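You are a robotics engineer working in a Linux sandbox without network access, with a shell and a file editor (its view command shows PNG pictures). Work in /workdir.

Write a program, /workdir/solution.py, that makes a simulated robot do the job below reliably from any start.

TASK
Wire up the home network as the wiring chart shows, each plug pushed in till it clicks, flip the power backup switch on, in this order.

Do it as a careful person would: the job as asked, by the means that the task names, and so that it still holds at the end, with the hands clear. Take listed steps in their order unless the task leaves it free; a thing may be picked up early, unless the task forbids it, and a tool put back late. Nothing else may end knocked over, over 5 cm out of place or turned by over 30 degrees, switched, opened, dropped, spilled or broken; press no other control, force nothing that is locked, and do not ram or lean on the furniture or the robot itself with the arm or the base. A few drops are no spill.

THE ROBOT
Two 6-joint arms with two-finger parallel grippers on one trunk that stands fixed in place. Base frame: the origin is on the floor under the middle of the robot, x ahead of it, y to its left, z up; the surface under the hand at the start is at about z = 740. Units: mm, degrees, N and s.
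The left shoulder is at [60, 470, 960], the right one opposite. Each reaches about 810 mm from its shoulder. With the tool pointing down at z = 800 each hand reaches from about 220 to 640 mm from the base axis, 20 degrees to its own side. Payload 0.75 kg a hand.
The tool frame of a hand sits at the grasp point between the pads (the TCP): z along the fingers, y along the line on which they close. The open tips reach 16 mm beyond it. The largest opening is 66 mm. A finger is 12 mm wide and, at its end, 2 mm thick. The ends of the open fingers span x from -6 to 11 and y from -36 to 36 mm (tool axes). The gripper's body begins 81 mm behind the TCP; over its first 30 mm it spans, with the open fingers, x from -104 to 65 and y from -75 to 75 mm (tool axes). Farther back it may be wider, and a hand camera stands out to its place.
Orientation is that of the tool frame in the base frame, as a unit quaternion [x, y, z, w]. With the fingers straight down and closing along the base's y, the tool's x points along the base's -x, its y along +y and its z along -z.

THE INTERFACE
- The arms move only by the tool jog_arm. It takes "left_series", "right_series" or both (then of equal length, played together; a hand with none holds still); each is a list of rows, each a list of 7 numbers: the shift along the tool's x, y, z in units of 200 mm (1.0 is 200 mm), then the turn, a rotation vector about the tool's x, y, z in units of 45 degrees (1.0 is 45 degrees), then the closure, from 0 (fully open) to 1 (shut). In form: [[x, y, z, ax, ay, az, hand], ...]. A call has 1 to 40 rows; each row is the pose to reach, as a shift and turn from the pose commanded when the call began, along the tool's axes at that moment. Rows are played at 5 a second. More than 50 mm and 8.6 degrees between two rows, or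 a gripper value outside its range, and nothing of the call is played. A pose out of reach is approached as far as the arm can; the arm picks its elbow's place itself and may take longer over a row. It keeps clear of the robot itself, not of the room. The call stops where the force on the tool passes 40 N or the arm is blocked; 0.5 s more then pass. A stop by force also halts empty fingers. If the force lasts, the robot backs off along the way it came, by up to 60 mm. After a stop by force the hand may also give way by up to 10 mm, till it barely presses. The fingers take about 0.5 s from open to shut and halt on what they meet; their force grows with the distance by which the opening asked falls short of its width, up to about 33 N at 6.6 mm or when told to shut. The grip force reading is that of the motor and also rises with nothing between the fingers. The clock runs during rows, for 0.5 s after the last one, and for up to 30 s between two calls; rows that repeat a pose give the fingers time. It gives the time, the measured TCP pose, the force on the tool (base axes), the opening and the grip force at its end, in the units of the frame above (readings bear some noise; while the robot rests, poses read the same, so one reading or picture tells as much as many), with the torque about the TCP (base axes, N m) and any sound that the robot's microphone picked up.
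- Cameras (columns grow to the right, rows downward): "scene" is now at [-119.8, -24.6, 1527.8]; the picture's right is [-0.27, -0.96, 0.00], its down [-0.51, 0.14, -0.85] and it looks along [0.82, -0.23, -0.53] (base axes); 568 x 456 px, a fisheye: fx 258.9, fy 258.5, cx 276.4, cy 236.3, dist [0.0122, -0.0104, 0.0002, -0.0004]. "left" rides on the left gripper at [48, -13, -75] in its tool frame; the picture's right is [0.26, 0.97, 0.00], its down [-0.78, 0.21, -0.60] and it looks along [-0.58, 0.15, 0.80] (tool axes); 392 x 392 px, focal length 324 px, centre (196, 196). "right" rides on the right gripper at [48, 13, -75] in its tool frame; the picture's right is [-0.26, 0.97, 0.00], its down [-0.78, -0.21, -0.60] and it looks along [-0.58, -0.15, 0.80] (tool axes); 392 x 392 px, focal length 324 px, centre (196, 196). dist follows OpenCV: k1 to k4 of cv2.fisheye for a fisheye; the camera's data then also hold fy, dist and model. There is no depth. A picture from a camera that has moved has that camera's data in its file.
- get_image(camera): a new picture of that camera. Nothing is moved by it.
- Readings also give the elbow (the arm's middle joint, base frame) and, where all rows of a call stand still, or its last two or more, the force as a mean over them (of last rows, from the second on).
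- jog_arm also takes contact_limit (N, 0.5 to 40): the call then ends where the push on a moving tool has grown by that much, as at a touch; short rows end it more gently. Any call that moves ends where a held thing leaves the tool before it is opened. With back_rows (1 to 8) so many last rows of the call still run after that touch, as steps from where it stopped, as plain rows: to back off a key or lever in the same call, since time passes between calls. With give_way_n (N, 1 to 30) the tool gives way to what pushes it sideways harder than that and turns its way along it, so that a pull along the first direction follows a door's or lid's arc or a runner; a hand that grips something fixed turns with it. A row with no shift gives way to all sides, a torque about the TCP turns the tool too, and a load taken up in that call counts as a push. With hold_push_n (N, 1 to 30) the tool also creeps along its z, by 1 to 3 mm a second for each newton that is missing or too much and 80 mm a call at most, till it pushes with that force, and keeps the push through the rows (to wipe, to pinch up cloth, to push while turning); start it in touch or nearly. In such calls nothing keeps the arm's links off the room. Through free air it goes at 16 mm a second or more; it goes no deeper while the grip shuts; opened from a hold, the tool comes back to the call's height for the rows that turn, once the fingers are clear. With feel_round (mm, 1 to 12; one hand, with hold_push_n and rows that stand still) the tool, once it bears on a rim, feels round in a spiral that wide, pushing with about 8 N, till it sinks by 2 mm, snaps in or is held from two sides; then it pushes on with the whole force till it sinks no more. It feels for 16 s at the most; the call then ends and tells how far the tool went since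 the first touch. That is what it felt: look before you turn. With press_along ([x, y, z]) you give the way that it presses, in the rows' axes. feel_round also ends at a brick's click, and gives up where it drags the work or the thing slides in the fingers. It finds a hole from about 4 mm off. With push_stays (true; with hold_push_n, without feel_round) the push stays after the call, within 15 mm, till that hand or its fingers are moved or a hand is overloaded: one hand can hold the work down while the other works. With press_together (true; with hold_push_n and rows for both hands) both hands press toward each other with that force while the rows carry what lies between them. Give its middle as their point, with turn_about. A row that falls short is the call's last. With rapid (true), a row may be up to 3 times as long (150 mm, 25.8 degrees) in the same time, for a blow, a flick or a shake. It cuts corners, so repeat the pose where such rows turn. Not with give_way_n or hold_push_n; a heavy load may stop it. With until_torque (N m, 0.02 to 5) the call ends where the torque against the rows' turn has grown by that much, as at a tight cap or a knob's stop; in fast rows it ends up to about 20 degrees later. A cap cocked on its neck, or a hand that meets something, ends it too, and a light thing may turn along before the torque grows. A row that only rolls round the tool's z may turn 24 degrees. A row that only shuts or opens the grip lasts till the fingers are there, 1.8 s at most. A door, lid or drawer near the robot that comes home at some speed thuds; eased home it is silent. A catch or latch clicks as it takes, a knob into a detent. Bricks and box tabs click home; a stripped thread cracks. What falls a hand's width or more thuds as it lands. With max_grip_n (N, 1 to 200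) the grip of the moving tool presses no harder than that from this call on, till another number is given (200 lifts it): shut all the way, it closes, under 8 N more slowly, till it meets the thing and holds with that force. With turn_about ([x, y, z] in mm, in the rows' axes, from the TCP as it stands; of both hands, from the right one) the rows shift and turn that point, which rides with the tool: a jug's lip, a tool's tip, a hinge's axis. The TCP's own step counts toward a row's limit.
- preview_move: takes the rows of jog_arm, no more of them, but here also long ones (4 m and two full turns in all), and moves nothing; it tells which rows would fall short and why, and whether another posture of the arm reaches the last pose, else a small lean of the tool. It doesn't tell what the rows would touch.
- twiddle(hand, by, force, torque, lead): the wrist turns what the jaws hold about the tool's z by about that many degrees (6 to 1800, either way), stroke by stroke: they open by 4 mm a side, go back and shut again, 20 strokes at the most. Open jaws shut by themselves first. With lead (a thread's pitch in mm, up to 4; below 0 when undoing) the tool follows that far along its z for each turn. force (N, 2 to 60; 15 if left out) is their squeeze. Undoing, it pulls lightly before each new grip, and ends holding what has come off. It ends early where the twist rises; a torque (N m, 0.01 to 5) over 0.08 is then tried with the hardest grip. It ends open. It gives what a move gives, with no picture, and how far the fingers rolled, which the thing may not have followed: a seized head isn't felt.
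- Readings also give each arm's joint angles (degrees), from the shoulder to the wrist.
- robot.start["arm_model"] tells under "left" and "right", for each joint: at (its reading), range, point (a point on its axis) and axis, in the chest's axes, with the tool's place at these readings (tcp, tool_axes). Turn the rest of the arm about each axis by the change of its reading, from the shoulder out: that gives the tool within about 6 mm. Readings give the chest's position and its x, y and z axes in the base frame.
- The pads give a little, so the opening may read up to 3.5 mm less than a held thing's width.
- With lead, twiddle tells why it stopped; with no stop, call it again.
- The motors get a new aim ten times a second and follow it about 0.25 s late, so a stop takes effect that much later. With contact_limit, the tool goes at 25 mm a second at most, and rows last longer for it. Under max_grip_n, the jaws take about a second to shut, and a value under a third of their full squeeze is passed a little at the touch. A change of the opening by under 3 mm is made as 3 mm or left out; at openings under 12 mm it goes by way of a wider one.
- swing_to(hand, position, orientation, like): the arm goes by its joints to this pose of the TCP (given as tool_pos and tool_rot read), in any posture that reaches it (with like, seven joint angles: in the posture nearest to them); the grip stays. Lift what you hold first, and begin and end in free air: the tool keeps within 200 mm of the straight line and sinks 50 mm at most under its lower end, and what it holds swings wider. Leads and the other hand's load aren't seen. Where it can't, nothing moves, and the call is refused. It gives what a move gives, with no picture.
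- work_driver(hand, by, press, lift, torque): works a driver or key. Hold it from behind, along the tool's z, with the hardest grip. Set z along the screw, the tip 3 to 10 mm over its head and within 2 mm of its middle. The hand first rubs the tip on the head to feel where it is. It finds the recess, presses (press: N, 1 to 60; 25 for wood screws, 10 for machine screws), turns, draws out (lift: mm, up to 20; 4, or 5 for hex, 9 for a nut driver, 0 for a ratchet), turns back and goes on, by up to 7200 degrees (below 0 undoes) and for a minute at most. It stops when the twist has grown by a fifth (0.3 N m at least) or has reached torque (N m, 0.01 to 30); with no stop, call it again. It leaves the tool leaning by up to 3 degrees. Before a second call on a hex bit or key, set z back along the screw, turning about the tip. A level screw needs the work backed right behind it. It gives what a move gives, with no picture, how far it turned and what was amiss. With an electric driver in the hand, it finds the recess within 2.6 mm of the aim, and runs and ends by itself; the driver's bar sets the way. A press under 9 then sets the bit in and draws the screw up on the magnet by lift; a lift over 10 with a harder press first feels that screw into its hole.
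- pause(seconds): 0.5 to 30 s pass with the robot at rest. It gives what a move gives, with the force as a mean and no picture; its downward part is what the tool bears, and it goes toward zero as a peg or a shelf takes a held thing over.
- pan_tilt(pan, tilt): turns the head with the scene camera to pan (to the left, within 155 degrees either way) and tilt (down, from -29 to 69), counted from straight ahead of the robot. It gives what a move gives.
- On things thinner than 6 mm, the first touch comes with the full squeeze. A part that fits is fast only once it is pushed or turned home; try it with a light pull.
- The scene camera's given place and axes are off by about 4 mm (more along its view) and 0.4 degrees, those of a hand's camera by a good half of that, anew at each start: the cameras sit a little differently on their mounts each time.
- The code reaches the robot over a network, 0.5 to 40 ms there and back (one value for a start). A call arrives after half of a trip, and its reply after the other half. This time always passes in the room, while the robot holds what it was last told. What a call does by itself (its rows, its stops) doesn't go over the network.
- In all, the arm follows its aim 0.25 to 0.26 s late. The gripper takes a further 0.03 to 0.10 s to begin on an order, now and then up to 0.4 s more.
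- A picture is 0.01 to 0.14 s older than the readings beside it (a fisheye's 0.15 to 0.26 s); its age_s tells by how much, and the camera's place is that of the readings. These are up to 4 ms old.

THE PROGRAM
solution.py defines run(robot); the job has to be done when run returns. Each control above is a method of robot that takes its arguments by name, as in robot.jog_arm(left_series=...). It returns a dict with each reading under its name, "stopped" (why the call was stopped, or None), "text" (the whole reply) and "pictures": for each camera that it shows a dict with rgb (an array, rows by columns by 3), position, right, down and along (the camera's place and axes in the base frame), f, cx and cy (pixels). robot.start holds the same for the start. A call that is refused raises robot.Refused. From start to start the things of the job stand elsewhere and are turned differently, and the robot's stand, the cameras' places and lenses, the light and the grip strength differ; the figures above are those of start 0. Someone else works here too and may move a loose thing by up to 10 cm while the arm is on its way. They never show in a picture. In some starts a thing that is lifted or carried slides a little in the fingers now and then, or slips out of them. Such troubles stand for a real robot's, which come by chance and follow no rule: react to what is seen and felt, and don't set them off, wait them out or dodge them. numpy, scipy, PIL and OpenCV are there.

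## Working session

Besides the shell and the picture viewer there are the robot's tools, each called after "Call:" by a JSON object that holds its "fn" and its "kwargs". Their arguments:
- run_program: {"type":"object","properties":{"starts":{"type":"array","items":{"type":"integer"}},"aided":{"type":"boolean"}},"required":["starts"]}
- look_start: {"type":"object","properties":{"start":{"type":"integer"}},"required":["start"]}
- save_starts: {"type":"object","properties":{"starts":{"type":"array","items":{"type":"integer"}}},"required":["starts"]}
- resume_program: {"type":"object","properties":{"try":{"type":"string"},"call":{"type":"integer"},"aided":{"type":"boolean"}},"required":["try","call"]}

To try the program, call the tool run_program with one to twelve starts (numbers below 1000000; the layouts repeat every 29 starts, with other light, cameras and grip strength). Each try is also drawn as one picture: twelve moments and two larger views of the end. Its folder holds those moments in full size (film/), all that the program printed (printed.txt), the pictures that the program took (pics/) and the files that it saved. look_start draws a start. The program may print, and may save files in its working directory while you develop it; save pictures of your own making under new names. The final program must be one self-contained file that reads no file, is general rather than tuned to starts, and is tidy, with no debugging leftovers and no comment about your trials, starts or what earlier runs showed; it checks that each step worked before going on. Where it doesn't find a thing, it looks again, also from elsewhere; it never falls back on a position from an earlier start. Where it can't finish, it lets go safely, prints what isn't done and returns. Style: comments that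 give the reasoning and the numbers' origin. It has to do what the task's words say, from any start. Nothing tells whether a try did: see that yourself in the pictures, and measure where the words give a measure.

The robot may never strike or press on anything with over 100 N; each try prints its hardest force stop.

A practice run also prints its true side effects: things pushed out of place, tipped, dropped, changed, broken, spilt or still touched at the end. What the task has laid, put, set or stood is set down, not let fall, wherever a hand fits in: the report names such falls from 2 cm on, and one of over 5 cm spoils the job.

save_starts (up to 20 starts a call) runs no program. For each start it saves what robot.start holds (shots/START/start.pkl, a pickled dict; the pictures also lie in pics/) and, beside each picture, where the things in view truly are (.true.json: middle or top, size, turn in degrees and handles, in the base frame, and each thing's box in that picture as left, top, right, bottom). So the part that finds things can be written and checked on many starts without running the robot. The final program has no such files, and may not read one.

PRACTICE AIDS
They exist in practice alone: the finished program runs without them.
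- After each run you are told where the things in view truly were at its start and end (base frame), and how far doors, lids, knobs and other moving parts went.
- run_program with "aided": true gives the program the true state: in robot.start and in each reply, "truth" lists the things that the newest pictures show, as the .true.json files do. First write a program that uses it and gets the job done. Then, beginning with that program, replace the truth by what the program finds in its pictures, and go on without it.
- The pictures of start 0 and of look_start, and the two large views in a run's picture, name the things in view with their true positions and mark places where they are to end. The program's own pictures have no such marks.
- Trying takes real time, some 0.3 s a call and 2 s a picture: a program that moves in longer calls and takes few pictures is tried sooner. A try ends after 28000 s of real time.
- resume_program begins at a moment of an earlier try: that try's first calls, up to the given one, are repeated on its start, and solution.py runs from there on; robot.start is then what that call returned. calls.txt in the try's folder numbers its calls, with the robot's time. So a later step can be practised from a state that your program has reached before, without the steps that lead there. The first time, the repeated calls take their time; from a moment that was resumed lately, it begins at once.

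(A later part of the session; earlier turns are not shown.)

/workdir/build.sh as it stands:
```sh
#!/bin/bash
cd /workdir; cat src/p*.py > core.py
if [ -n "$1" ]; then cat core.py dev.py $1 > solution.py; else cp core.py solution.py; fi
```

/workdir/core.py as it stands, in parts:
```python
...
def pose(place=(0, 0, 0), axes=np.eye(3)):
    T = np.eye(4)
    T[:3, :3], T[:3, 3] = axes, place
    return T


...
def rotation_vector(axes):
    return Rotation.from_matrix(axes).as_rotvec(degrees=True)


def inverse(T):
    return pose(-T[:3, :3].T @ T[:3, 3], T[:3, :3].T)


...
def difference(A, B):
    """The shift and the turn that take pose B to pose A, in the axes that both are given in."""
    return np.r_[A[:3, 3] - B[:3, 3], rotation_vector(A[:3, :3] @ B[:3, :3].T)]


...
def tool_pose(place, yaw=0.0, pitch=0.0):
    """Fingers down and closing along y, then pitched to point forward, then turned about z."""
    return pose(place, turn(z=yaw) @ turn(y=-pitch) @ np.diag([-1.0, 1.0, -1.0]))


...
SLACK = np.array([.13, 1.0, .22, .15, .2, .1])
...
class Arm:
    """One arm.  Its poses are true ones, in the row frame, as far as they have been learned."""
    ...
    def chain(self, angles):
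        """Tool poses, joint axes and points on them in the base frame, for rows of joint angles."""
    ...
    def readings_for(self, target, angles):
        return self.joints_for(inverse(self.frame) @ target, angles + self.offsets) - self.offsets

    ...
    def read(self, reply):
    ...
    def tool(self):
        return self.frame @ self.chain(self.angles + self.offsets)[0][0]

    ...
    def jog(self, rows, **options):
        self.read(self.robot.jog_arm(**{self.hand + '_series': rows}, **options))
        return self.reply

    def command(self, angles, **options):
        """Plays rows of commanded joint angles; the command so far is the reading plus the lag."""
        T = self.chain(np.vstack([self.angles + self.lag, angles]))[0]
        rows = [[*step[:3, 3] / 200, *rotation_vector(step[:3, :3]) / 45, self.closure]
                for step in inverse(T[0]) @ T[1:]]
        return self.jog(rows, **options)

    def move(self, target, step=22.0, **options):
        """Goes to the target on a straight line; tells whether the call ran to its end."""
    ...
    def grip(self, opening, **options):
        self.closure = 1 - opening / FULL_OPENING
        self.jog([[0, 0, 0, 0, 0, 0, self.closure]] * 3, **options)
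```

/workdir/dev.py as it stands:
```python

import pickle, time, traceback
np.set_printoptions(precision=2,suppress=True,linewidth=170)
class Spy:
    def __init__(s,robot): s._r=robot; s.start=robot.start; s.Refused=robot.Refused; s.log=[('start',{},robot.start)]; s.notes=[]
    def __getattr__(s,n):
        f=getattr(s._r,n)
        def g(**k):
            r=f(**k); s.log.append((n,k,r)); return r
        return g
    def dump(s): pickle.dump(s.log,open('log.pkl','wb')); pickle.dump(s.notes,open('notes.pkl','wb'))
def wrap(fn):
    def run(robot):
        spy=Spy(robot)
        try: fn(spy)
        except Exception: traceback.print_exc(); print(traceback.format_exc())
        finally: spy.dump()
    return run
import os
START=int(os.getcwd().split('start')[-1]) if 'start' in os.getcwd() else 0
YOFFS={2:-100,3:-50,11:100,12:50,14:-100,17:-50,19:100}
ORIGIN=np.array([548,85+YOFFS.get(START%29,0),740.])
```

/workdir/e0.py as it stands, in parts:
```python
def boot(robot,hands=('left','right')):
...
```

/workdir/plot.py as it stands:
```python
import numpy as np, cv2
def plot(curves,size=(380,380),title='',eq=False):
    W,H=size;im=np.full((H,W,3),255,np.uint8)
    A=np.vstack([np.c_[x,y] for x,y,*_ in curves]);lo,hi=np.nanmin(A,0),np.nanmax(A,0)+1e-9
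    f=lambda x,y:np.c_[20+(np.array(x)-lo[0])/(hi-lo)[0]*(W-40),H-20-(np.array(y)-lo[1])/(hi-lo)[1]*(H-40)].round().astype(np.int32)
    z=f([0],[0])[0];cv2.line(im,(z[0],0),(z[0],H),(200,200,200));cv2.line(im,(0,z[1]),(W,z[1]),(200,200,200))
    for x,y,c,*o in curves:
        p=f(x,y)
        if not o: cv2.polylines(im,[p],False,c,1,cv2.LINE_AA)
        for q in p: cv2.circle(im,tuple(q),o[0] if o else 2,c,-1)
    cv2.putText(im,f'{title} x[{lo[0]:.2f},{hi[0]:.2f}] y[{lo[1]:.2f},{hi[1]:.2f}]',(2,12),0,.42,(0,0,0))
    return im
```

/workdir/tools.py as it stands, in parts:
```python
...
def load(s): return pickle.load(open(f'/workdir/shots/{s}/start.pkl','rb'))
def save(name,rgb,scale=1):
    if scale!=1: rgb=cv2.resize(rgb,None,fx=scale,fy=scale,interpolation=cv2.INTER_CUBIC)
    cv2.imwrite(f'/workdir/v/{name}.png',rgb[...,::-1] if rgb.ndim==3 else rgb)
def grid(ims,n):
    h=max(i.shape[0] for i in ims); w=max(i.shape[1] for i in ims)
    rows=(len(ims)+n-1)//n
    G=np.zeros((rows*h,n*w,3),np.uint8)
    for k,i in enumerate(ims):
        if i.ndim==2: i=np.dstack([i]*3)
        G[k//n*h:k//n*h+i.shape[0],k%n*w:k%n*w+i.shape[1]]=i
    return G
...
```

Call:
{"fn": "run_program", "kwargs": {"starts": [0,29,58,87], "aided": true}}

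```text
start 0: the program ran to its end; ended at 275 s after 211 calls; force stops 18, the hardest at 56 N; side effects: net yellow lead b is still touched; picture: runs/010_start0/film.png
truly, at the start (base frame, mm): yellow network lead middle [392.0, 312.0, 743.0]; yellow network plug middle [526.0, 315.0, 746.0], turned -99.0 degrees; yellow network plug middle [515.0, 254.0, 746.0], turned -102.0 degrees; orange power lead middle [365.0, 107.0, 743.0]; orange power plug middle [456.0, 146.0, 746.0], turned -84.0 degrees; orange power plug middle [462.0, 85.0, 746.0], turned -84.0 degrees; black power lead middle [297.0, 338.0, 745.0]; black power plug middle [392.0, 361.0, 746.0], turned -91.0 degrees; black power plug middle [387.0, 338.0, 750.0], turned -71.0 degrees; blue network lead middle [290.0, -149.0, 743.0]; blue network plug middle [398.0, -131.0, 746.0], turned -97.0 degrees; blue network plug middle [391.0, -192.0, 746.0], turned -97.0 degrees; purple usb lead middle [396.0, -240.0, 743.0]; purple usb plug middle [505.0, -246.0, 745.0], turned -111.0 degrees; green audio lead middle [390.0, -56.0, 743.0]; green audio plug middle [507.0, -28.0, 745.0], turned -91.0 degrees
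truly, at the end (base frame, mm): yellow network lead middle [502.0, 334.0, 779.0]; yellow network plug middle [536.0, 331.0, 907.0], turned -87.0 degrees; orange power lead middle [365.0, 107.0, 743.0]; black power lead middle [364.0, 327.0, 743.0]; blue network lead middle [290.0, -149.0, 743.0]; blue network plug middle [391.0, -192.0, 746.0], turned -97.0 degrees; purple usb lead middle [396.0, -240.0, 743.0]; purple usb plug middle [483.0, -304.0, 745.0], turned -111.0 degrees; green audio lead middle [390.0, -56.0, 743.0]; blue tape gun middle [412.0, 614.0, 769.0], turned 10.0 degrees; memory module middle [400.0, -615.0, 769.0], turned -90.0 degrees; memory module middle [444.0, -615.0, 769.0], turned -90.0 degrees; wiring chart middle [786.0, 43.0, 923.0], turned -92.0 degrees; network card middle [484.0, -612.0, 778.0], turned -90.0 degrees; graphics card middle [540.0, -614.0, 782.0], turned -90.0 degrees; slotted foam holder middle [518.0, -615.0, 754.0], turned -90.0 degrees
truly, parts that move: power backup switch turns from -11 (shut) to 11 (open) degrees: -11 at the start, -11 to -11 on the way, -11 at the end
at [ 1.17 -0.21  0.21 -0.02  0.08  0.17]
13.1
[-2.9  0.9 -0.8  1.   0.2] 4 11s snap t hand): it sank and bears aga [9.2, -0.1, 0.7] [-16.   1.   5.] [12.  0. -1.  2.] [ 0.9 -0.3 -0.4]
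[-3.5  0.8 -1.4  3.  -0.2] 4 18s None  [4.6, -1.1, -2.3] [-15.   0.   2.] [ 6.  0. -6. 17.] [ 0.5 -2.4 11.9]
   again None  hand): the force on the tool  [-28.   6.   8.] [ 6.  0. -7. 17.]
[-21.1  -4.2 -11.5  35.    0.8] 4 12s None t hand): it sank and bears aga [8.7, -0.6, 8.5] [-13.   1.  -1.] [14. -9. 10. 61.] [ 0.7 -2.2 24. ]
   again None  hand): the force on the tool  [-24.   4.   8.] [16. -9.  6. 74.]
[-33.5 -15.7  -4.5  79.1   1.4] 4 3s None t hand): the force on the tool [27.9, -1.2, 2.3] [-7.  1.  6.] [ 18. -17.  24.  81.] [-0.7 -0.1  8.3]
   again None  hand): the force on the tool  [-19.   2.   5.] [ 18. -18.  22.  81.]
[-17.6 -29.5  60.   49.4   3. ] 4 24s None  [2.3, 1.4, -3.6] [-5.  1.  0.] [ 68. -35.  80.  53.] [0.1 0.2 1.8]
   again None  hand): the force on the tool  [-17.   3.   2.] [ 68. -36.  80.  53.]
[ 20.4 -31.1  81.9  44.5   6.2] 4 11s None t hand): it sank and bears aga [15.1, -5.9, -5.6] [-10.   2.   3.] [ 72. -47.  98.  55.] [-0.1  0.5  0.4]
   again None  hand): the force on the tool  [-23.   5.   8.] [ 72. -47.  98.  55.]
[ 16.8 -39.7  92.2  41.9   4.8] 4 11s None t hand): it sank and bears aga [13.6, 1.7, -11.3] [-10.   2.   4.] [ 66. -45. 101.  51.] [-0.4  0.  -0.1]
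   again None  hand): the force on the tool  [-22.   5.   7.] [ 66. -45. 101.  51.]
[ 14.4 -41.6  95.3  41.    3.3] 6 13s None t hand): the force on the tool [15.0, 1.3, -13.7] [-10.   2.   5.] [ 66. -45. 101.  51.] [ 0.3 -0.2  0.1]
   again None  hand): the force on the tool  [-24.   5.   8.] [ 66. -45. 101.  51.]
[ 15.5 -42.9  96.   40.8   2.9] 0 4s None t hand): the force on the tool None [-8.  2.  5.] [ 50. -48. 117.  40.] [ 0.6 -0.2 -0.3]
   again None  hand): the force on the tool  [-10.   2.   1.] [ 50. -49. 117.  40.]
[  7.2 -47.7 108.4  36.6   2.7] 0 4s None t hand): the force on the tool None [-8.  2.  4.] [ 44. -53. 130.  36.] [ 0.2  0.2 -0.2]
   again None  hand): the force on the tool  [-15.   3.   5.] [ 44. -53. 130.  36.]
[  9.5 -54.4 113.4  35.2   2.4] 0 4s None  None [-12.   2.  12.] [ 32. -57. 130.  35.] [-0.5  0.1  0.1]
   again None  hand): the force on the tool  [-16.   3.  11.] [ 42. -58. 130.  35.]

start 29: the program ran to its end; ended at 181 s after 129 calls; force stops 7, the hardest at 54 N; side effects: net orange lead a is still touched; picture: runs/010_start29/film.png
truly, at the start (base frame, mm): yellow network lead middle [392.0, 312.0, 743.0]; yellow network plug middle [526.0, 315.0, 746.0], turned -99.0 degrees; yellow network plug middle [515.0, 254.0, 746.0], turned -102.0 degrees; orange power lead middle [365.0, 107.0, 743.0]; orange power plug middle [456.0, 147.0, 746.0], turned -84.0 degrees; orange power plug middle [462.0, 85.0, 746.0], turned -84.0 degrees; black power lead middle [297.0, 338.0, 745.0]; black power plug middle [392.0, 361.0, 746.0], turned -91.0 degrees; black power plug middle [386.0, 339.0, 750.0], turned -71.0 degrees; blue network lead middle [290.0, -149.0, 743.0]; blue network plug middle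 [398.0, -131.0, 746.0], turned -97.0 degrees; blue network plug middle [391.0, -192.0, 746.0], turned -97.0 degrees; purple usb lead middle [396.0, -240.0, 743.0]; green audio lead middle [390.0, -56.0, 743.0]; green audio plug middle [507.0, -28.0, 745.0], turned -91.0 degrees; green audio plug middle [506.0, -90.0, 745.0], turned -91.0 degrees
truly, at the end (base frame, mm): yellow network lead middle [392.0, 312.0, 743.0]; orange power lead middle [542.0, 213.0, 808.0]; orange power plug middle [600.0, 219.0, 931.0], turned -89.0 degrees; black power lead middle [297.0, 338.0, 745.0]; blue network lead middle [290.0, -149.0, 743.0]; blue network plug middle [391.0, -192.0, 746.0], turned -97.0 degrees; purple usb lead middle [396.0, -240.0, 743.0]; purple usb plug middle [483.0, -304.0, 745.0], turned -111.0 degrees; green audio lead middle [390.0, -56.0, 743.0]; wiring chart middle [786.0, 43.0, 923.0], turned -92.0 degrees; memory module middle [400.0, -615.0, 769.0], turned -90.0 degrees; memory module middle [444.0, -615.0, 769.0], turned -90.0 degrees; network card middle [484.0, -612.0, 778.0], turned -90.0 degrees; graphics card middle [540.0, -614.0, 782.0], turned -90.0 degrees; slotted foam holder middle [518.0, -615.0, 754.0], turned -90.0 degrees; disk drive middle [588.0, -615.0, 786.0], turned -90.0 degrees
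truly, parts that move: power backup switch turns from -11 (shut) to 11 (open) degrees: -11 at the start, -11 to -11 on the way, -11 at the end
at [ 0.87 -0.54 -0.02 -0.12 -0.02 -0.16]
10.5
[-2.2  0.2 -1.9  3.3  0.1] 4 18s None  [2.4, -0.2, 0.6] [-15.   2.   2.] [ 3.  0. -4. 11.] [ 0.5 -1.4  3.9]
[-8.5 -6.3  5.9 39.3  0.7] 4 19s None  [1.1, -0.8, 1.9] [-12.   1.   4.] [16. -8. 24. 71.] [ 0.3 -0.2 30.5]
   again None  [-31.   8.   9.] [17. -9. 23. 81.]
[-22.7 -17.4  35.6  74.1   0.7] 4 11s None t hand): it sank and bears aga [43.9, -3.8, -2.6] [-11.   3.   5.] [ 62. -26.  59.  73.] [-2.2 -1.3 -9.4]
   again None  hand): the force on the tool  [-17.   6.   7.] [ 63. -26.  60.  73.]
[ -3.  -24.6  61.2  82.6  -1.1] 4 4s None t hand): the force on the tool [-0.4, -0.9, 0.1] [-7.  3.  5.] [ 63. -29.  91.  88.] [-0.3  0.3  5.7]
   again None  hand): the force on the tool  [-19.   7.   6.] [ 63. -31.  90.  87.]
[  5.4 -34.9  95.4  79.9  -0.1] 4 3s None t hand): the force on the tool [-0.4, -0.8, 0.1] [-8.  4.  5.] [ 46. -39. 124.  80.] [0.7 0.  0.5]
   again None  hand): the force on the tool  [-18.   7.   6.] [ 45. -40. 124.  79.]
[ -9.  -45.9 121.4  70.6   0.9] 4 13s None  None [-5.  3.  4.] [ 75. -51. 152.  71.] [-0.3  0.8  0.3]
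Traceback (most recent call last):
  File "solution.py", line 711, in run
    try: fn(spy)
         ~~^^^^^
  File "solution.py", line 765, in main
    r=a.jog([[0]*6+[1]]*10,hold_push_n=26,press_along=list(a.tool[0,:3]));T=truth(robot,a,name,a.tool[:3,3]);print('   again',r.get('heard'),(r['stopped'] or '')[22:52],np.round(r[h+'_mean force']),difference(T,S)[[0,1,2,4]].round())
                                                                                                                                                                                  ~^^^^^^^^^^^^^^^^^
KeyError: 'left_mean force'
Traceback (most recent call last):
  File "solution.py", line 711, in run
    try: fn(spy)
         ~~^^^^^
  File "solution.py", line 765, in main
    r=a.jog([[0]*6+[1]]*10,hold_push_n=26,press_along=list(a.tool[0,:3]));T=truth(robot,a,name,a.tool[:3,3]);print('   again',r.get('heard'),(r['stopped'] or '')[22:52],np.round(r[h+'_mean force']),difference(T,S)[[0,1,2,4]].round())
                                                                                                                                                                                  ~^^^^^^^^^^^^^^^^^
KeyError: 'left_mean force'

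start 58: the program ran to its end; ended at 112 s after 88 calls; force stops 3, the hardest at 40 N; side effects: net purple lead a is still touched; picture: runs/010_start58/film.png
truly, at the start (base frame, mm): yellow network lead middle [392.0, 312.0, 743.0]; yellow network plug middle [526.0, 315.0, 746.0], turned -99.0 degrees; yellow network plug middle [515.0, 254.0, 746.0], turned -102.0 degrees; orange power lead middle [365.0, 107.0, 743.0]; orange power plug middle [456.0, 146.0, 746.0], turned -84.0 degrees; orange power plug middle [462.0, 85.0, 746.0], turned -84.0 degrees; black power lead middle [297.0, 338.0, 745.0]; black power plug middle [392.0, 361.0, 746.0], turned -91.0 degrees; black power plug middle [387.0, 338.0, 750.0], turned -71.0 degrees; blue network lead middle [290.0, -149.0, 743.0]; blue network plug middle [398.0, -131.0, 746.0], turned -97.0 degrees; blue network plug middle [391.0, -192.0, 746.0], turned -97.0 degrees; purple usb lead middle [396.0, -240.0, 743.0]; purple usb plug middle [483.0, -304.0, 745.0], turned -111.0 degrees; green audio lead middle [390.0, -56.0, 743.0]; green audio plug middle [507.0, -28.0, 745.0], turned -91.0 degrees
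truly, at the end (base frame, mm): yellow network lead middle [392.0, 312.0, 743.0]; yellow network plug middle [526.0, 315.0, 746.0], turned -99.0 degrees; yellow network plug middle [515.0, 254.0, 746.0], turned -102.0 degrees; orange power lead middle [365.0, 107.0, 743.0]; orange power plug middle [456.0, 146.0, 746.0], turned -84.0 degrees; orange power plug middle [462.0, 85.0, 746.0], turned -84.0 degrees; black power lead middle [297.0, 338.0, 745.0]; black power plug middle [392.0, 361.0, 746.0], turned -91.0 degrees; black power plug middle [387.0, 338.0, 750.0], turned -71.0 degrees; blue network lead middle [290.0, -149.0, 743.0]; blue network plug middle [398.0, -131.0, 746.0], turned -97.0 degrees; blue network plug middle [391.0, -192.0, 746.0], turned -97.0 degrees; purple usb lead middle [390.0, -281.0, 831.0]; purple usb plug middle [445.0, -222.0, 796.0], turned -89.0 degrees; purple usb plug middle [485.0, -310.0, 753.0], turned -103.0 degrees; green audio lead middle [390.0, -56.0, 743.0]
truly, parts that move: power backup switch turns from -11 (shut) to 11 (open) degrees: -11 at the start, -11 to -11 on the way, -11 at the end
ears ag [7.5, -0.8, 0.2] [-16.  -6.   6.] [ 8.  0.  1. -3.] [ 0.5 -0.7 -4.1]
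[-3.1  2.3  1.8 -5.9  0.1] 4 10s None ht hand): the force on the too [4.9, 1.2, 2.6] [-20.  -4.   2.] [  4.   5.   0. -40.] [  1.2  -0.2 -38.9]
   again None t hand): the force on the tool [-16.  -7.   4.] [  4.   6.   1. -42.]
[-69.1  -9.1  26.7 -66.2   1.6] 4 12s None  None [-2.  1. 11.] [-56.  -9.   6. -67.] [ 0.1 -0.3 -1.2]
Traceback (most recent call last):
  File "solution.py", line 711, in run
    try: fn(spy)
         ~~^^^^^
  File "solution.py", line 756, in main
    a.move(pose((x,0,0))@G@inverse(hand()))
    ~~~~~~^^^^^^^^^^^^^^^^^^^^^^^^^^^^^^^^^
  File "solution.py", line 669, in move
    stopped = self.command(rows + rows[-1:], **options)['stopped']
              ~~~~~~~~~~~~^^^^^^^^^^^^^^^^^^^^^^^^^^^^^
  File "solution.py", line 651, in command
    return self.jog(rows, **options)
           ~~~~~~~~^^^^^^^^^^^^^^^^^
  File "solution.py", line 643, in jog
    self.read(self.robot.jog_arm(**{self.hand + '_series': rows}, **options))
              ~~~~~~~~~~~~~~~~~~^^^^^^^^^^^^^^^^^^^^^^^^^^^^^^^^^^^^^^^^^^^^
  File "solution.py", line 705, in g
    r=f(**k); s.log.append((n,k,r)); return r
Refused: row 16 steps farther than a row can; nothing moved
Traceback (most recent call last):
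  File "solution.py", line 711, in run
    try: fn(spy)
         ~~^^^^^
  File "solution.py", line 756, in main
    a.move(pose((x,0,0))@G@inverse(hand()))
    ~~~~~~^^^^^^^^^^^^^^^^^^^^^^^^^^^^^^^^^
  File "solution.py", line 669, in move
    stopped = self.command(rows + rows[-1:], **options)['stopped']
              ~~~~~~~~~~~~^^^^^^^^^^^^^^^^^^^^^^^^^^^^^
  File "solution.py", line 651, in command
    return self.jog(rows, **options)
           ~~~~~~~~^^^^^^^^^^^^^^^^^
  File "solution.py", line 643, in jog
    self.read(self.robot.jog_arm(**{self.hand + '_series': rows}, **options))
              ~~~~~~~~~~~~~~~~~~^^^^^^^^^^^^^^^^^^^^^^^^^^^^^^^^^^^^^^^^^^^^
  File "solution.py", line 705, in g
    r=f(**k); s.log.append((n,k,r)); return r
Refused: row 16 steps farther than a row can; nothing moved

start 87: the program ran to its end; ended at 227 s after 163 calls; force stops 4, the hardest at 40 N; side effects: net green lead b is still touched; picture: runs/010_start87/film.png
truly, at the start (base frame, mm): yellow network lead middle [392.0, 312.0, 743.0]; yellow network plug middle [526.0, 315.0, 746.0], turned -99.0 degrees; yellow network plug middle [515.0, 254.0, 746.0], turned -102.0 degrees; orange power lead middle [365.0, 107.0, 743.0]; orange power plug middle [456.0, 146.0, 746.0], turned -84.0 degrees; orange power plug middle [462.0, 85.0, 746.0], turned -84.0 degrees; black power lead middle [297.0, 338.0, 745.0]; black power plug middle [392.0, 361.0, 746.0], turned -91.0 degrees; black power plug middle [387.0, 338.0, 750.0], turned -71.0 degrees; blue network lead middle [290.0, -149.0, 743.0]; blue network plug middle [398.0, -131.0, 746.0], turned -97.0 degrees; blue network plug middle [391.0, -192.0, 746.0], turned -97.0 degrees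; purple usb lead middle [396.0, -240.0, 743.0]; purple usb plug middle [505.0, -246.0, 745.0], turned -111.0 degrees; green audio lead middle [390.0, -56.0, 743.0]; green audio plug middle [507.0, -28.0, 745.0], turned -91.0 degrees
truly, at the end (base frame, mm): yellow network lead middle [392.0, 312.0, 743.0]; yellow network plug middle [526.0, 315.0, 746.0], turned -99.0 degrees; yellow network plug middle [515.0, 254.0, 746.0], turned -102.0 degrees; orange power lead middle [365.0, 107.0, 743.0]; orange power plug middle [456.0, 146.0, 746.0], turned -84.0 degrees; orange power plug middle [462.0, 85.0, 746.0], turned -84.0 degrees; black power lead middle [297.0, 338.0, 745.0]; black power plug middle [392.0, 361.0, 746.0], turned -91.0 degrees; black power plug middle [387.0, 338.0, 750.0], turned -71.0 degrees; blue network lead middle [290.0, -149.0, 743.0]; blue network plug middle [391.0, -192.0, 746.0], turned -97.0 degrees; purple usb lead middle [396.0, -240.0, 743.0]; green audio lead middle [435.0, -96.0, 847.0]; green audio plug middle [338.0, -167.0, 810.0], turned -94.0 degrees; power backup switch middle [606.0, 245.0, 811.0], turned to -11.0 degrees (shut -11.0, open 11.0); blue tape gun middle [412.0, 614.0, 769.0], turned 10.0 degrees
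truly, parts that move: power backup switch turns from -11 (shut) to 11 (open) degrees: -11 at the start, -11 to -11 on the way, -11 at the end
at [ 1.33  0.41  0.81  0.34 -0.04 -0.15]
9.2
[-3.6  0.6  0.5 -0.   0.7] 4 6s snap ht hand): it sank and bears ag [8.7, 0.4, 0.2] [-15.  -8.   5.] [14.  0.  0. -1.] [ 0.1 -0.3 -2.7]
[-3.1  1.1  1.8 -2.1  0.1] 4 15s None ht hand): it sank and bears ag [12.4, 1.9, 6.8] [-17.  -3.   1.] [  8.   5.   4. -51.] [  4.5   0.1 -51.5]
   again None t hand): the force on the tool [-15.  -8.   3.] [ 14.  14.   4. -66.]
[-100.8  -45.4   34.9  -59.2    2. ] 4 13s None  None [0. 1. 2.] [-88. -46.  13. -59.] [0.  0.  0.1]
[-115.9  -43.7   47.1  -54.2    0.3] 4 12s None  None [-6. -4. 19.] [-105.  -44.   26.  -54.] [-0.1  0.2  0.2]
[-126.4  -43.6   60.1  -47.7   -1.7] 4 13s None  None [-3.  1. 15.] [-118.  -43.   41.  -48.] [ 0.   0.  -0.3]
[-140.   -38.7   71.9  -42.9   -2.9] 4 12s None  None [-8. -3. 19.] [-131.  -38.   54.  -43.] [ 0.  -0.5  0.1]
[-157.4  -39.4   46.2  -36.8   -3.2] 4 12s None  None [-4. -2.  1.] [-152.  -39.   30.  -36.] [-0.1  0.1  0.6]
[-176.9  -40.3   32.4  -31.8   -3.3] 6 13s None  None [10.  5.  8.] [-173.  -39.   19.  -32.] [ 0.3 -0.2 -0.2]
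Traceback (most recent call last):
  File "solution.py", line 711, in run
    try: fn(spy)
         ~~^^^^^
  File "solution.py", line 763, in main
    print(e[[0,1,2,4,5]].round(1),feel,f"{r['time']-t0:.0f}s",r.get('heard'),(r['stopped'] or '')[22:52],r.get(f'the {h} tool went since the first touch'),np.round(r[h+'_mean force']),difference(T,S)[[0,1,2,4]].round(),difference(inverse(a.tool)@T,hand())[[0,2,4]].round(1),flush=True)
                                                                                                                                                                    ~^^^^^^^^^^^^^^^^^
KeyError: 'right_mean force'
Traceback (most recent call last):
  File "solution.py", line 711, in run
    try: fn(spy)
         ~~^^^^^
  File "solution.py", line 763, in main
    print(e[[0,1,2,4,5]].round(1),feel,f"{r['time']-t0:.0f}s",r.get('heard'),(r['stopped'] or '')[22:52],r.get(f'the {h} tool went since the first touch'),np.round(r[h+'_mean force']),difference(T,S)[[0,1,2,4]].round(),difference(inverse(a.tool)@T,hand())[[0,2,4]].round(1),flush=True)
                                                                                                                                                                    ~^^^^^^^^^^^^^^^^^
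KeyError: 'right_mean force'
```

```bash
cd /workdir; head -5 runs/010_start58/printed.txt; cat > t2.py <<'E'
from core import *
import pickle
from tools import save,grid
from plot import plot
np.set_printoptions(precision=3,suppress=True,linewidth=170)
L=pickle.load(open('runs/009_start0/log.pkl','rb'));N=pickle.load(open('runs/009_start0/notes.pkl','rb'))
class Rb: start=L[0][2]
ims=[]
for h,D in zip(('left','right'),N):
    a=Arm(Rb,h,pose());I=[i for i,(n,k,r) in enumerate(L) if n=='jog_arm' and h+'_series' in k and len(k[h+'_series'])==2]
    tau=[]
    for i in I:
        r=L[i][2];a.read(r);(T,),(ax,),(pt,)=a.chain(a.angles)
        Jv=np.cross(ax,T[:3,3]-pt);tau.append(Jv@r[h+'_force']/1000+ax@r[h+'_torque'])
    tau=np.array(tau);lag=D[:,1:7]-D[:,7:13];print(h,Jv*np.pi/180,sep='\n')
    for j in range(6):
        print(j,np.polyfit(lag[:,j],tau[:,j],1),np.corrcoef(lag[:,j],tau[:,j])[0,1].round(2),np.percentile(tau[:,j],[5,95]));ims.append(plot([(lag[:,j],tau[:,j],(200,0,0),2)],title=f'J{j+1}',size=(300,300)))
save('a',grid(ims,6))
E
python t2.py
```

```text
at [ 0.16  0.84  0.02 -0.04 -0.26  0.26]
14.8
[-2.6 -0.   0.2 -0.6 -0.3] 4 7s snap ht hand): it sank and bears ag [7.5, -0.8, 0.2] [-16.  -6.   6.] [ 8.  0.  1. -3.] [ 0.5 -0.7 -4.1]
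[-3.1  2.3  1.8 -5.9  0.1] 4 10s None ht hand): the force on the too [4.9, 1.2, 2.6] [-20.  -4.   2.] [  4.   5.   0. -40.] [  1.2  -0.2 -38.9]
   again None t hand): the force on the tool [-16.  -7.   4.] [  4.   6.   1. -42.]
left
[[-2.433 -7.172 -0.   ]
 [-2.37   0.978 -7.557]
 [-6.523  2.691 -4.673]
 [-0.913 -1.299 -0.338]
 [-2.648  2.088 -0.881]
 [-0.001  0.002 -0.   ]]
0 [-0.599 -0.185] -0.28 [-0.695  0.431]
1 [-1.32  -0.888] -0.95 [-1.524  1.911]
2 [-2.853  1.105] -0.75 [-1.522  1.688]
3 [-0.131  0.084] -0.41 [-0.147  0.18 ]
4 [-0.858  0.134] -0.63 [-0.476  0.462]
5 [0.009 0.022] 0.09 [-0.038  0.061]
right
[[-7.009  7.191  0.   ]
 [-1.649 -2.193 -9.924]
 [-3.393 -4.511 -5.443]
 [-2.15   0.643 -1.322]
 [-0.83  -3.373 -0.294]
 [-0.    -0.002  0.   ]]
0 [-1.14  -0.036] -0.36 [-0.714  0.788]
1 [-1.078 -1.134] -0.9 [-1.34   1.995]
2 [ 0.386 -0.233] 0.09 [-1.527  1.642]
3 [-0.652  0.154] -0.65 [-0.259  0.386]
4 [-0.934 -0.006] -0.43 [-1.254  0.847]
5 [-0.039  0.002] -0.2 [-0.044  0.067]
```

View /workdir/v/a.png

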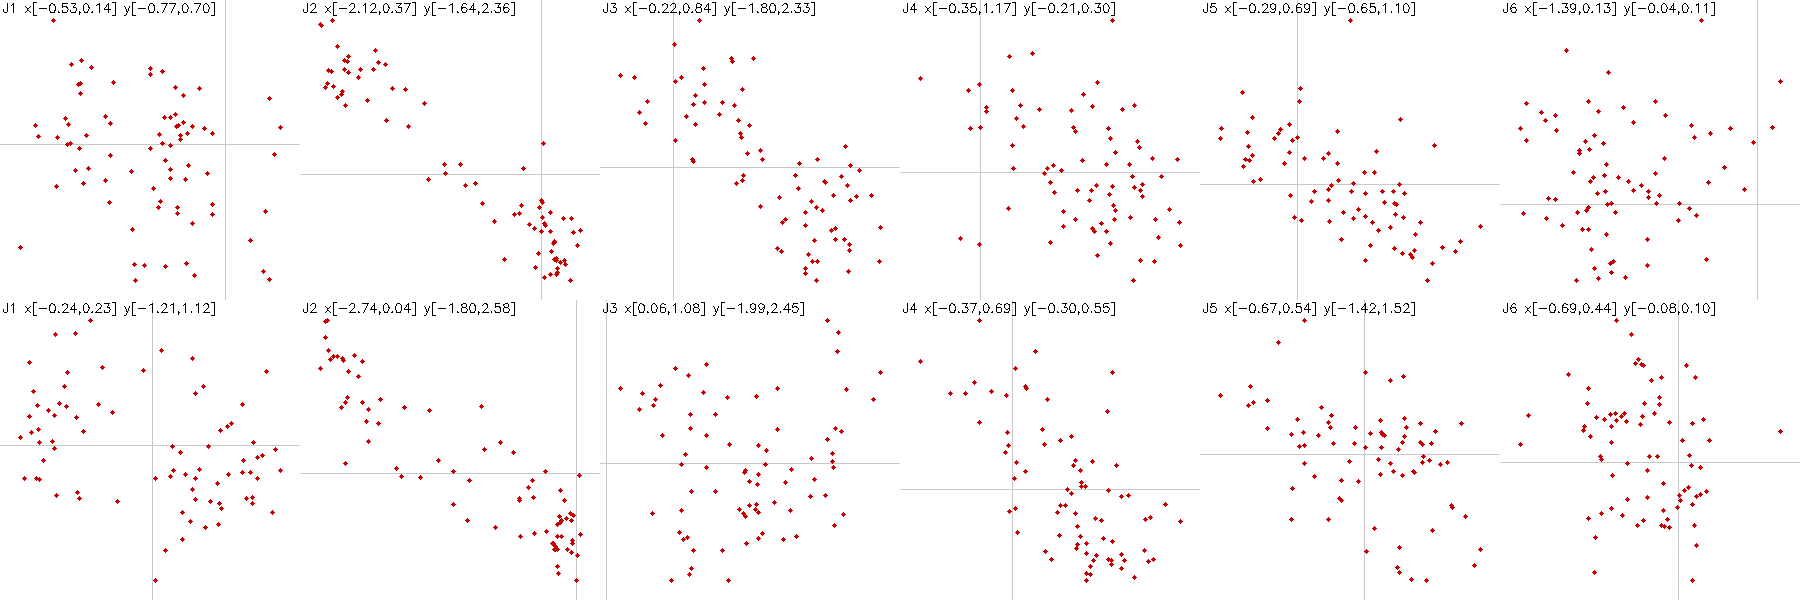

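```bash
cd /workdir; cat > e4.py <<'E'
def main(robot):
    arms,row=boot(robot,['left']);a=arms['left'];a.grip(0);rng=np.random.default_rng(0)
    for place,p,way in(((-16,330,28),25,(1,0,0)),((-20,-60,33),35,(1,0,0)),((-130,130,20),30,(0,0,-1))):
        way=np.array(way);T=tool_pose(place,0,p)
        if way[0]: T=tool_pose((-12,place[1]*0+(285 if p==25 else -45),55),0,p)
        a.move(pose((-40,0,60))@T);a.move(pose(-15*way)@T);a.move(T)
        q=a.angles.copy();c=q+a.lag;D=[];c0=c.copy()
        dq=a.readings_for(pose(way)@a.tool,q)-q
        for i in range(60):
            d=min(i,13) if way[0] else min(i,14)
            n=c0+dq*d+(rng.normal(0,1,6)*[.3,.4,.3,.8,.5,1] if i>15 else 0)
            Tt=a.chain([c,n])[0];c=n;st=inverse(Tt[0])@Tt[1]
            r=a.jog([[*st[:3,3]/200,*rotation_vector(st[:3,:3])/45,1]]*4)
            if r['stopped']: print(i,r['stopped']);break
            (Tt,),(ax,),(pt,)=a.chain(a.angles);Jv=np.cross(ax,Tt[:3,3]-pt)
            D.append(np.r_[c-a.angles,Jv@r['left_mean force']/1000+ax@r['left_torque'],r['left_mean force'],a.tool[:3,3]])
        D=np.array(D);robot.notes.append(D);print(D[:16,12:].round(1))
        print([np.polyfit(D[:,j],D[:,6+j],1)[0].round(2) for j in range(6)],[np.corrcoef(D[:,j],D[:,6+j])[0,1].round(2) for j in range(6)])
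        a.lag=np.clip(c-a.angles,-1,1);a.move(pose(-25*way)@a.tool);a.move(pose((-40,0,60))@T)
run=wrap(main)
E
./build.sh "e0.py e4.py"
```

```text
(no output)
```

Call:
{"fn": "run_program", "kwargs": {"starts": [0], "aided": true}}

```text
start 0: the program ran to its end; ended at 129 s after 88 calls; force stops 3, the hardest at 41 N; side effects: none; picture: runs/011_start0/film.png
truly, at the start (base frame, mm): yellow network lead middle [392.0, 312.0, 743.0]; yellow network plug middle [526.0, 315.0, 746.0], turned -99.0 degrees; yellow network plug middle [515.0, 254.0, 746.0], turned -102.0 degrees; orange power lead middle [365.0, 107.0, 743.0]; orange power plug middle [456.0, 146.0, 746.0], turned -84.0 degrees; orange power plug middle [462.0, 85.0, 746.0], turned -84.0 degrees; black power lead middle [297.0, 338.0, 745.0]; black power plug middle [392.0, 361.0, 746.0], turned -91.0 degrees; black power plug middle [387.0, 338.0, 750.0], turned -71.0 degrees; blue network lead middle [290.0, -149.0, 743.0]; blue network plug middle [398.0, -131.0, 746.0], turned -97.0 degrees; blue network plug middle [391.0, -192.0, 746.0], turned -97.0 degrees; purple usb lead middle [396.0, -240.0, 743.0]; purple usb plug middle [505.0, -246.0, 745.0], turned -111.0 degrees; green audio lead middle [390.0, -56.0, 743.0]; green audio plug middle [507.0, -28.0, 745.0], turned -91.0 degrees
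truly, at the end (base frame, mm): yellow network lead middle [392.0, 312.0, 743.0]; orange power lead middle [365.0, 107.0, 743.0]; orange power plug middle [462.0, 85.0, 746.0], turned -84.0 degrees; black power lead middle [297.0, 338.0, 745.0]; blue network lead middle [290.0, -149.0, 743.0]; blue network plug middle [391.0, -192.0, 746.0], turned -97.0 degrees; purple usb lead middle [396.0, -240.0, 743.0]; purple usb plug middle [483.0, -304.0, 745.0], turned -111.0 degrees; green audio lead middle [390.0, -56.0, 743.0]; green audio plug middle [507.0, -28.0, 745.0], turned -91.0 degrees; memory module middle [400.0, -615.0, 769.0], turned -90.0 degrees; memory module middle [444.0, -615.0, 769.0], turned -90.0 degrees; network card middle [484.0, -612.0, 778.0], turned -90.0 degrees; graphics card middle [540.0, -614.0, 782.0], turned -90.0 degrees; blue tape gun middle [412.0, 614.0, 769.0], turned 10.0 degrees; slotted foam holder middle [518.0, -615.0, 754.0], turned -90.0 degrees
truly, parts that move: power backup switch turns from -11 (shut) to 11 (open) degrees: -11 at the start, -11 to -11 on the way, -11 at the end
   2.    5.1  -8.1 284.6  56.2]
 [-17.2   2.3   7.1  -8.  284.5  56.2]
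 [-18.    1.9   8.1  -8.  284.5  56.2]
 [-20.6   3.1   9.2  -7.9 284.5  56.2]
 [-23.9   3.   11.1  -7.8 284.5  56. ]
 [-26.6   3.3  12.6  -7.7 284.4  56.2]
 [-29.1   3.6  14.5  -7.6 284.4  56.2]
 [-31.8   3.9  15.9  -7.5 284.4  56.2]
 [-32.6   3.8  16.2  -7.4 284.3  56.2]
 [-32.3   3.7  16.5  -7.4 284.3  56.2]]
[np.float64(-3.8), np.float64(-4.19), np.float64(-5.59), np.float64(-0.41), np.float64(-2.33), np.float64(0.0)] [np.float64(-0.9), np.float64(-0.9), np.float64(-0.97), np.float64(-0.38), np.float64(-0.95), np.float64(0.02)]
10 stopped in row 3 (left hand): the force on the tool passed its limit at 40 N (the readings are from after the stop); the commanded pose is now the measured one
[[ -8.4   9.9   1.7 -12.4 -45.7  55. ]
 [-11.1  11.7   2.9 -11.7 -46.   55.3]
 [ -8.9   7.7   3.6 -11.7 -46.   55.2]
 [-13.1  12.6   4.4 -11.7 -46.   55.2]
 [-16.8  15.3   6.3 -11.6 -46.1  55.2]
 [-19.2  17.3   7.4 -11.4 -46.2  55.1]
 [-22.   19.5   8.5 -11.3 -46.3  55.1]
 [-22.2  18.6   8.7 -11.3 -46.3  55.1]
 [-25.1  21.3  10.1 -11.2 -46.5  55.1]
 [-27.4  23.   11.3 -11.2 -46.6  55. ]]
[np.float64(-2.61), np.float64(-3.27), np.float64(-2.66), np.float64(-1.03), np.float64(-3.92), np.float64(-0.07)] [np.float64(-0.87), np.float64(-0.9), np.float64(-0.78), np.float64(-0.93), np.float64(-0.91), np.float64(-0.42)]
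16 stopped in row 4 (left hand): the force on the tool passed its limit at 41 N (the readings are from after the stop); the commanded pose is now the measured one
[[  -3.9    3.4    3.5 -129.8  129.8   20.1]
 [  -3.7    2.1    3.6 -129.2  129.8   20.1]
 [  -2.8    2.     3.1 -128.9  129.9   19.5]
 [  -4.7    2.     5.7 -128.4  129.4   19. ]
 [  -5.6    3.     7.6 -128.2  129.2   19.2]
 [  -6.4    3.5    9.1 -128.   129.1   19.2]
 [  -9.4    5.4   12.5 -127.9  129.    19.2]
 [  -9.5    3.9   13.  -127.5  128.9   19. ]
 [ -10.9    4.8   15.7 -127.4  128.8   18.9]
 [ -13.6    7.4   19.  -127.4  128.7   18.8]
 [ -13.9    7.2   20.  -127.3  128.7   18.8]
 [ -16.     7.6   22.8 -127.1  128.2   19.2]
 [ -17.9    7.8   25.1 -127.   128.1   19.1]
 [ -19.9    9.6   27.5 -127.   128.1   19. ]
 [ -21.5   11.    29.5 -126.9  128.1   19. ]
 [ -21.8   11.3   31.2 -126.9  128.2   19. ]]
[np.float64(-4.57), np.float64(-4.45), np.float64(-5.2), np.float64(-0.2), np.float64(-2.67), np.float64(0.02)] [np.float64(-0.49), np.float64(-1.0), np.float64(-0.83), np.float64(-0.33), np.float64(-0.92), np.float64(0.18)]
```

```bash
cd /workdir; cat > t2.py <<'E'
from tools import *
from plot import plot
N=pickle.load(open('runs/011_start0/notes.pkl','rb'));ims=[]
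for D in N:
    for j in range(5): ims.append(plot([(D[:,j],D[:,6+j],(200,0,0))],title=f'J{j+1}',size=(310,300)))
save('a',grid(ims,5))
E
python t2.py; head -8 runs/011_start0/printed.txt
```

```text
17 stopped in row 3 (left hand): the force on the tool passed its limit at 40 N (the readings are from after the stop); the commanded pose is now the measured one
[[ -6.7   1.5   1.7 -11.9 284.   55.3]
 [ -6.8   1.4   1.4 -11.3 283.6  55.6]
 [ -7.    1.6   1.8  -9.8 284.4  55.8]
 [ -7.2   1.4   1.4  -8.9 284.5  56.3]
 [ -7.6   1.5   1.6  -8.3 284.5  56.5]
 [-11.2   1.4   3.5  -8.3 284.6  56.2]
 [-14.2   2.    5.1  -8.1 284.6  56.2]
```

View /workdir/v/a.png

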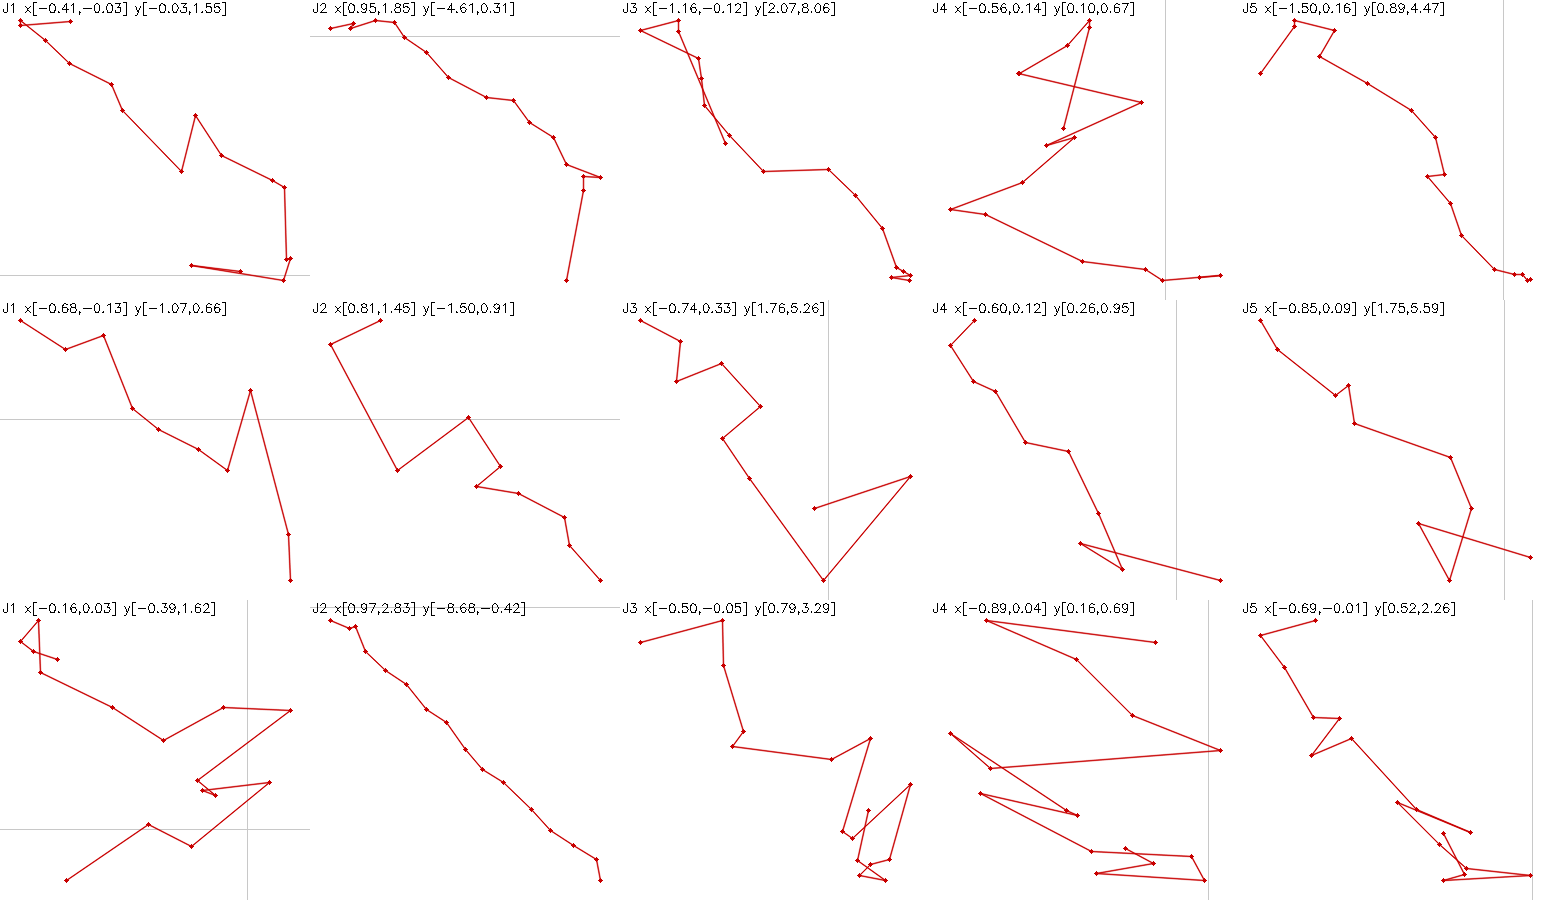

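```bash
cd /workdir; cat > e5.py <<'E'
def main(robot):
    arms=[Arm(robot,h,pose((0,0,0))) for h in('left','right')]
    for a in arms: a.move(tool_pose((300,420*a.side,1050)))
    for a,y,p in((arms[0],330,22),(arms[0],20,35),(arms[1],-150,28)):
      for step,n in((1.5,1),(3,3)):
        T=tool_pose((480,y,900),0,p);a.move(pose((-25,0,0))@T);a.move(T)
        c=a.angles+a.lag;V=a.tool;V0=V;q=a.angles;D=[]
        for i in range(int(36/step)):
            rows=[]
            for k in range(n):
                V=pose((step/n,0,0))@V;q1=a.readings_for(V,q);c=c+q1-q;q=q1;rows.append(c)
            a.command(rows+rows[-1:]);a.lag=c-a.angles;D.append(difference(a.tool,V))
        robot.notes.append(np.array(D))
      a.lag=np.clip(a.lag,-SLACK,SLACK);a.move(tool_pose((300,420*a.side,1050)))
run=wrap(main)
E
./build.sh e5.py
```

```text
(no output)
```

Call:
{"fn": "run_program", "kwargs": {"starts": [0], "aided": true}}

```text
start 0: the program ran to its end; ended at 160 s after 125 calls; force stops 0; side effects: none; picture: runs/012_start0/film.png
truly, at the start (base frame, mm): yellow network lead middle [392.0, 312.0, 743.0]; yellow network plug middle [526.0, 315.0, 746.0], turned -99.0 degrees; yellow network plug middle [515.0, 254.0, 746.0], turned -102.0 degrees; orange power lead middle [365.0, 107.0, 743.0]; orange power plug middle [456.0, 146.0, 746.0], turned -84.0 degrees; orange power plug middle [462.0, 85.0, 746.0], turned -84.0 degrees; black power lead middle [297.0, 338.0, 745.0]; black power plug middle [392.0, 361.0, 746.0], turned -91.0 degrees; black power plug middle [387.0, 338.0, 750.0], turned -71.0 degrees; blue network lead middle [290.0, -149.0, 743.0]; blue network plug middle [398.0, -131.0, 746.0], turned -97.0 degrees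; blue network plug middle [391.0, -192.0, 746.0], turned -97.0 degrees; purple usb lead middle [396.0, -240.0, 743.0]; purple usb plug middle [505.0, -246.0, 745.0], turned -111.0 degrees; green audio lead middle [390.0, -56.0, 743.0]; green audio plug middle [507.0, -28.0, 745.0], turned -91.0 degrees
truly, at the end (base frame, mm): yellow network lead middle [392.0, 312.0, 743.0]; yellow network plug middle [526.0, 315.0, 746.0], turned -99.0 degrees; yellow network plug middle [515.0, 254.0, 746.0], turned -102.0 degrees; orange power lead middle [365.0, 107.0, 743.0]; orange power plug middle [456.0, 146.0, 746.0], turned -84.0 degrees; orange power plug middle [462.0, 85.0, 746.0], turned -84.0 degrees; black power lead middle [297.0, 338.0, 745.0]; black power plug middle [392.0, 361.0, 746.0], turned -91.0 degrees; black power plug middle [387.0, 338.0, 750.0], turned -71.0 degrees; blue network lead middle [290.0, -149.0, 743.0]; blue network plug middle [398.0, -131.0, 746.0], turned -97.0 degrees; blue network plug middle [391.0, -192.0, 746.0], turned -97.0 degrees; purple usb lead middle [396.0, -240.0, 743.0]; purple usb plug middle [483.0, -304.0, 745.0], turned -111.0 degrees; green audio lead middle [390.0, -56.0, 743.0]; power backup switch middle [606.0, 245.0, 811.0], turned to -11.0 degrees (shut -11.0, open 11.0)
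truly, parts that move: power backup switch turns from -11 (shut) to 11 (open) degrees: -11 at the start, -11 to -11 on the way, -11 at the end
```

```bash
cd /workdir; cat > t2.py <<'E'
from tools import *
from plot import plot
N=pickle.load(open('runs/012_start0/notes.pkl','rb'));ims=[]
for D in N:
    t=np.arange(len(D));ims.append(plot([(t,D[:,0],(200,0,0)),(t,D[:,1],(0,160,0)),(t,D[:,2],(0,0,200))],size=(500,350)))
save('a',grid(ims,2))
E
python t2.py
```

```text
(no output)
```

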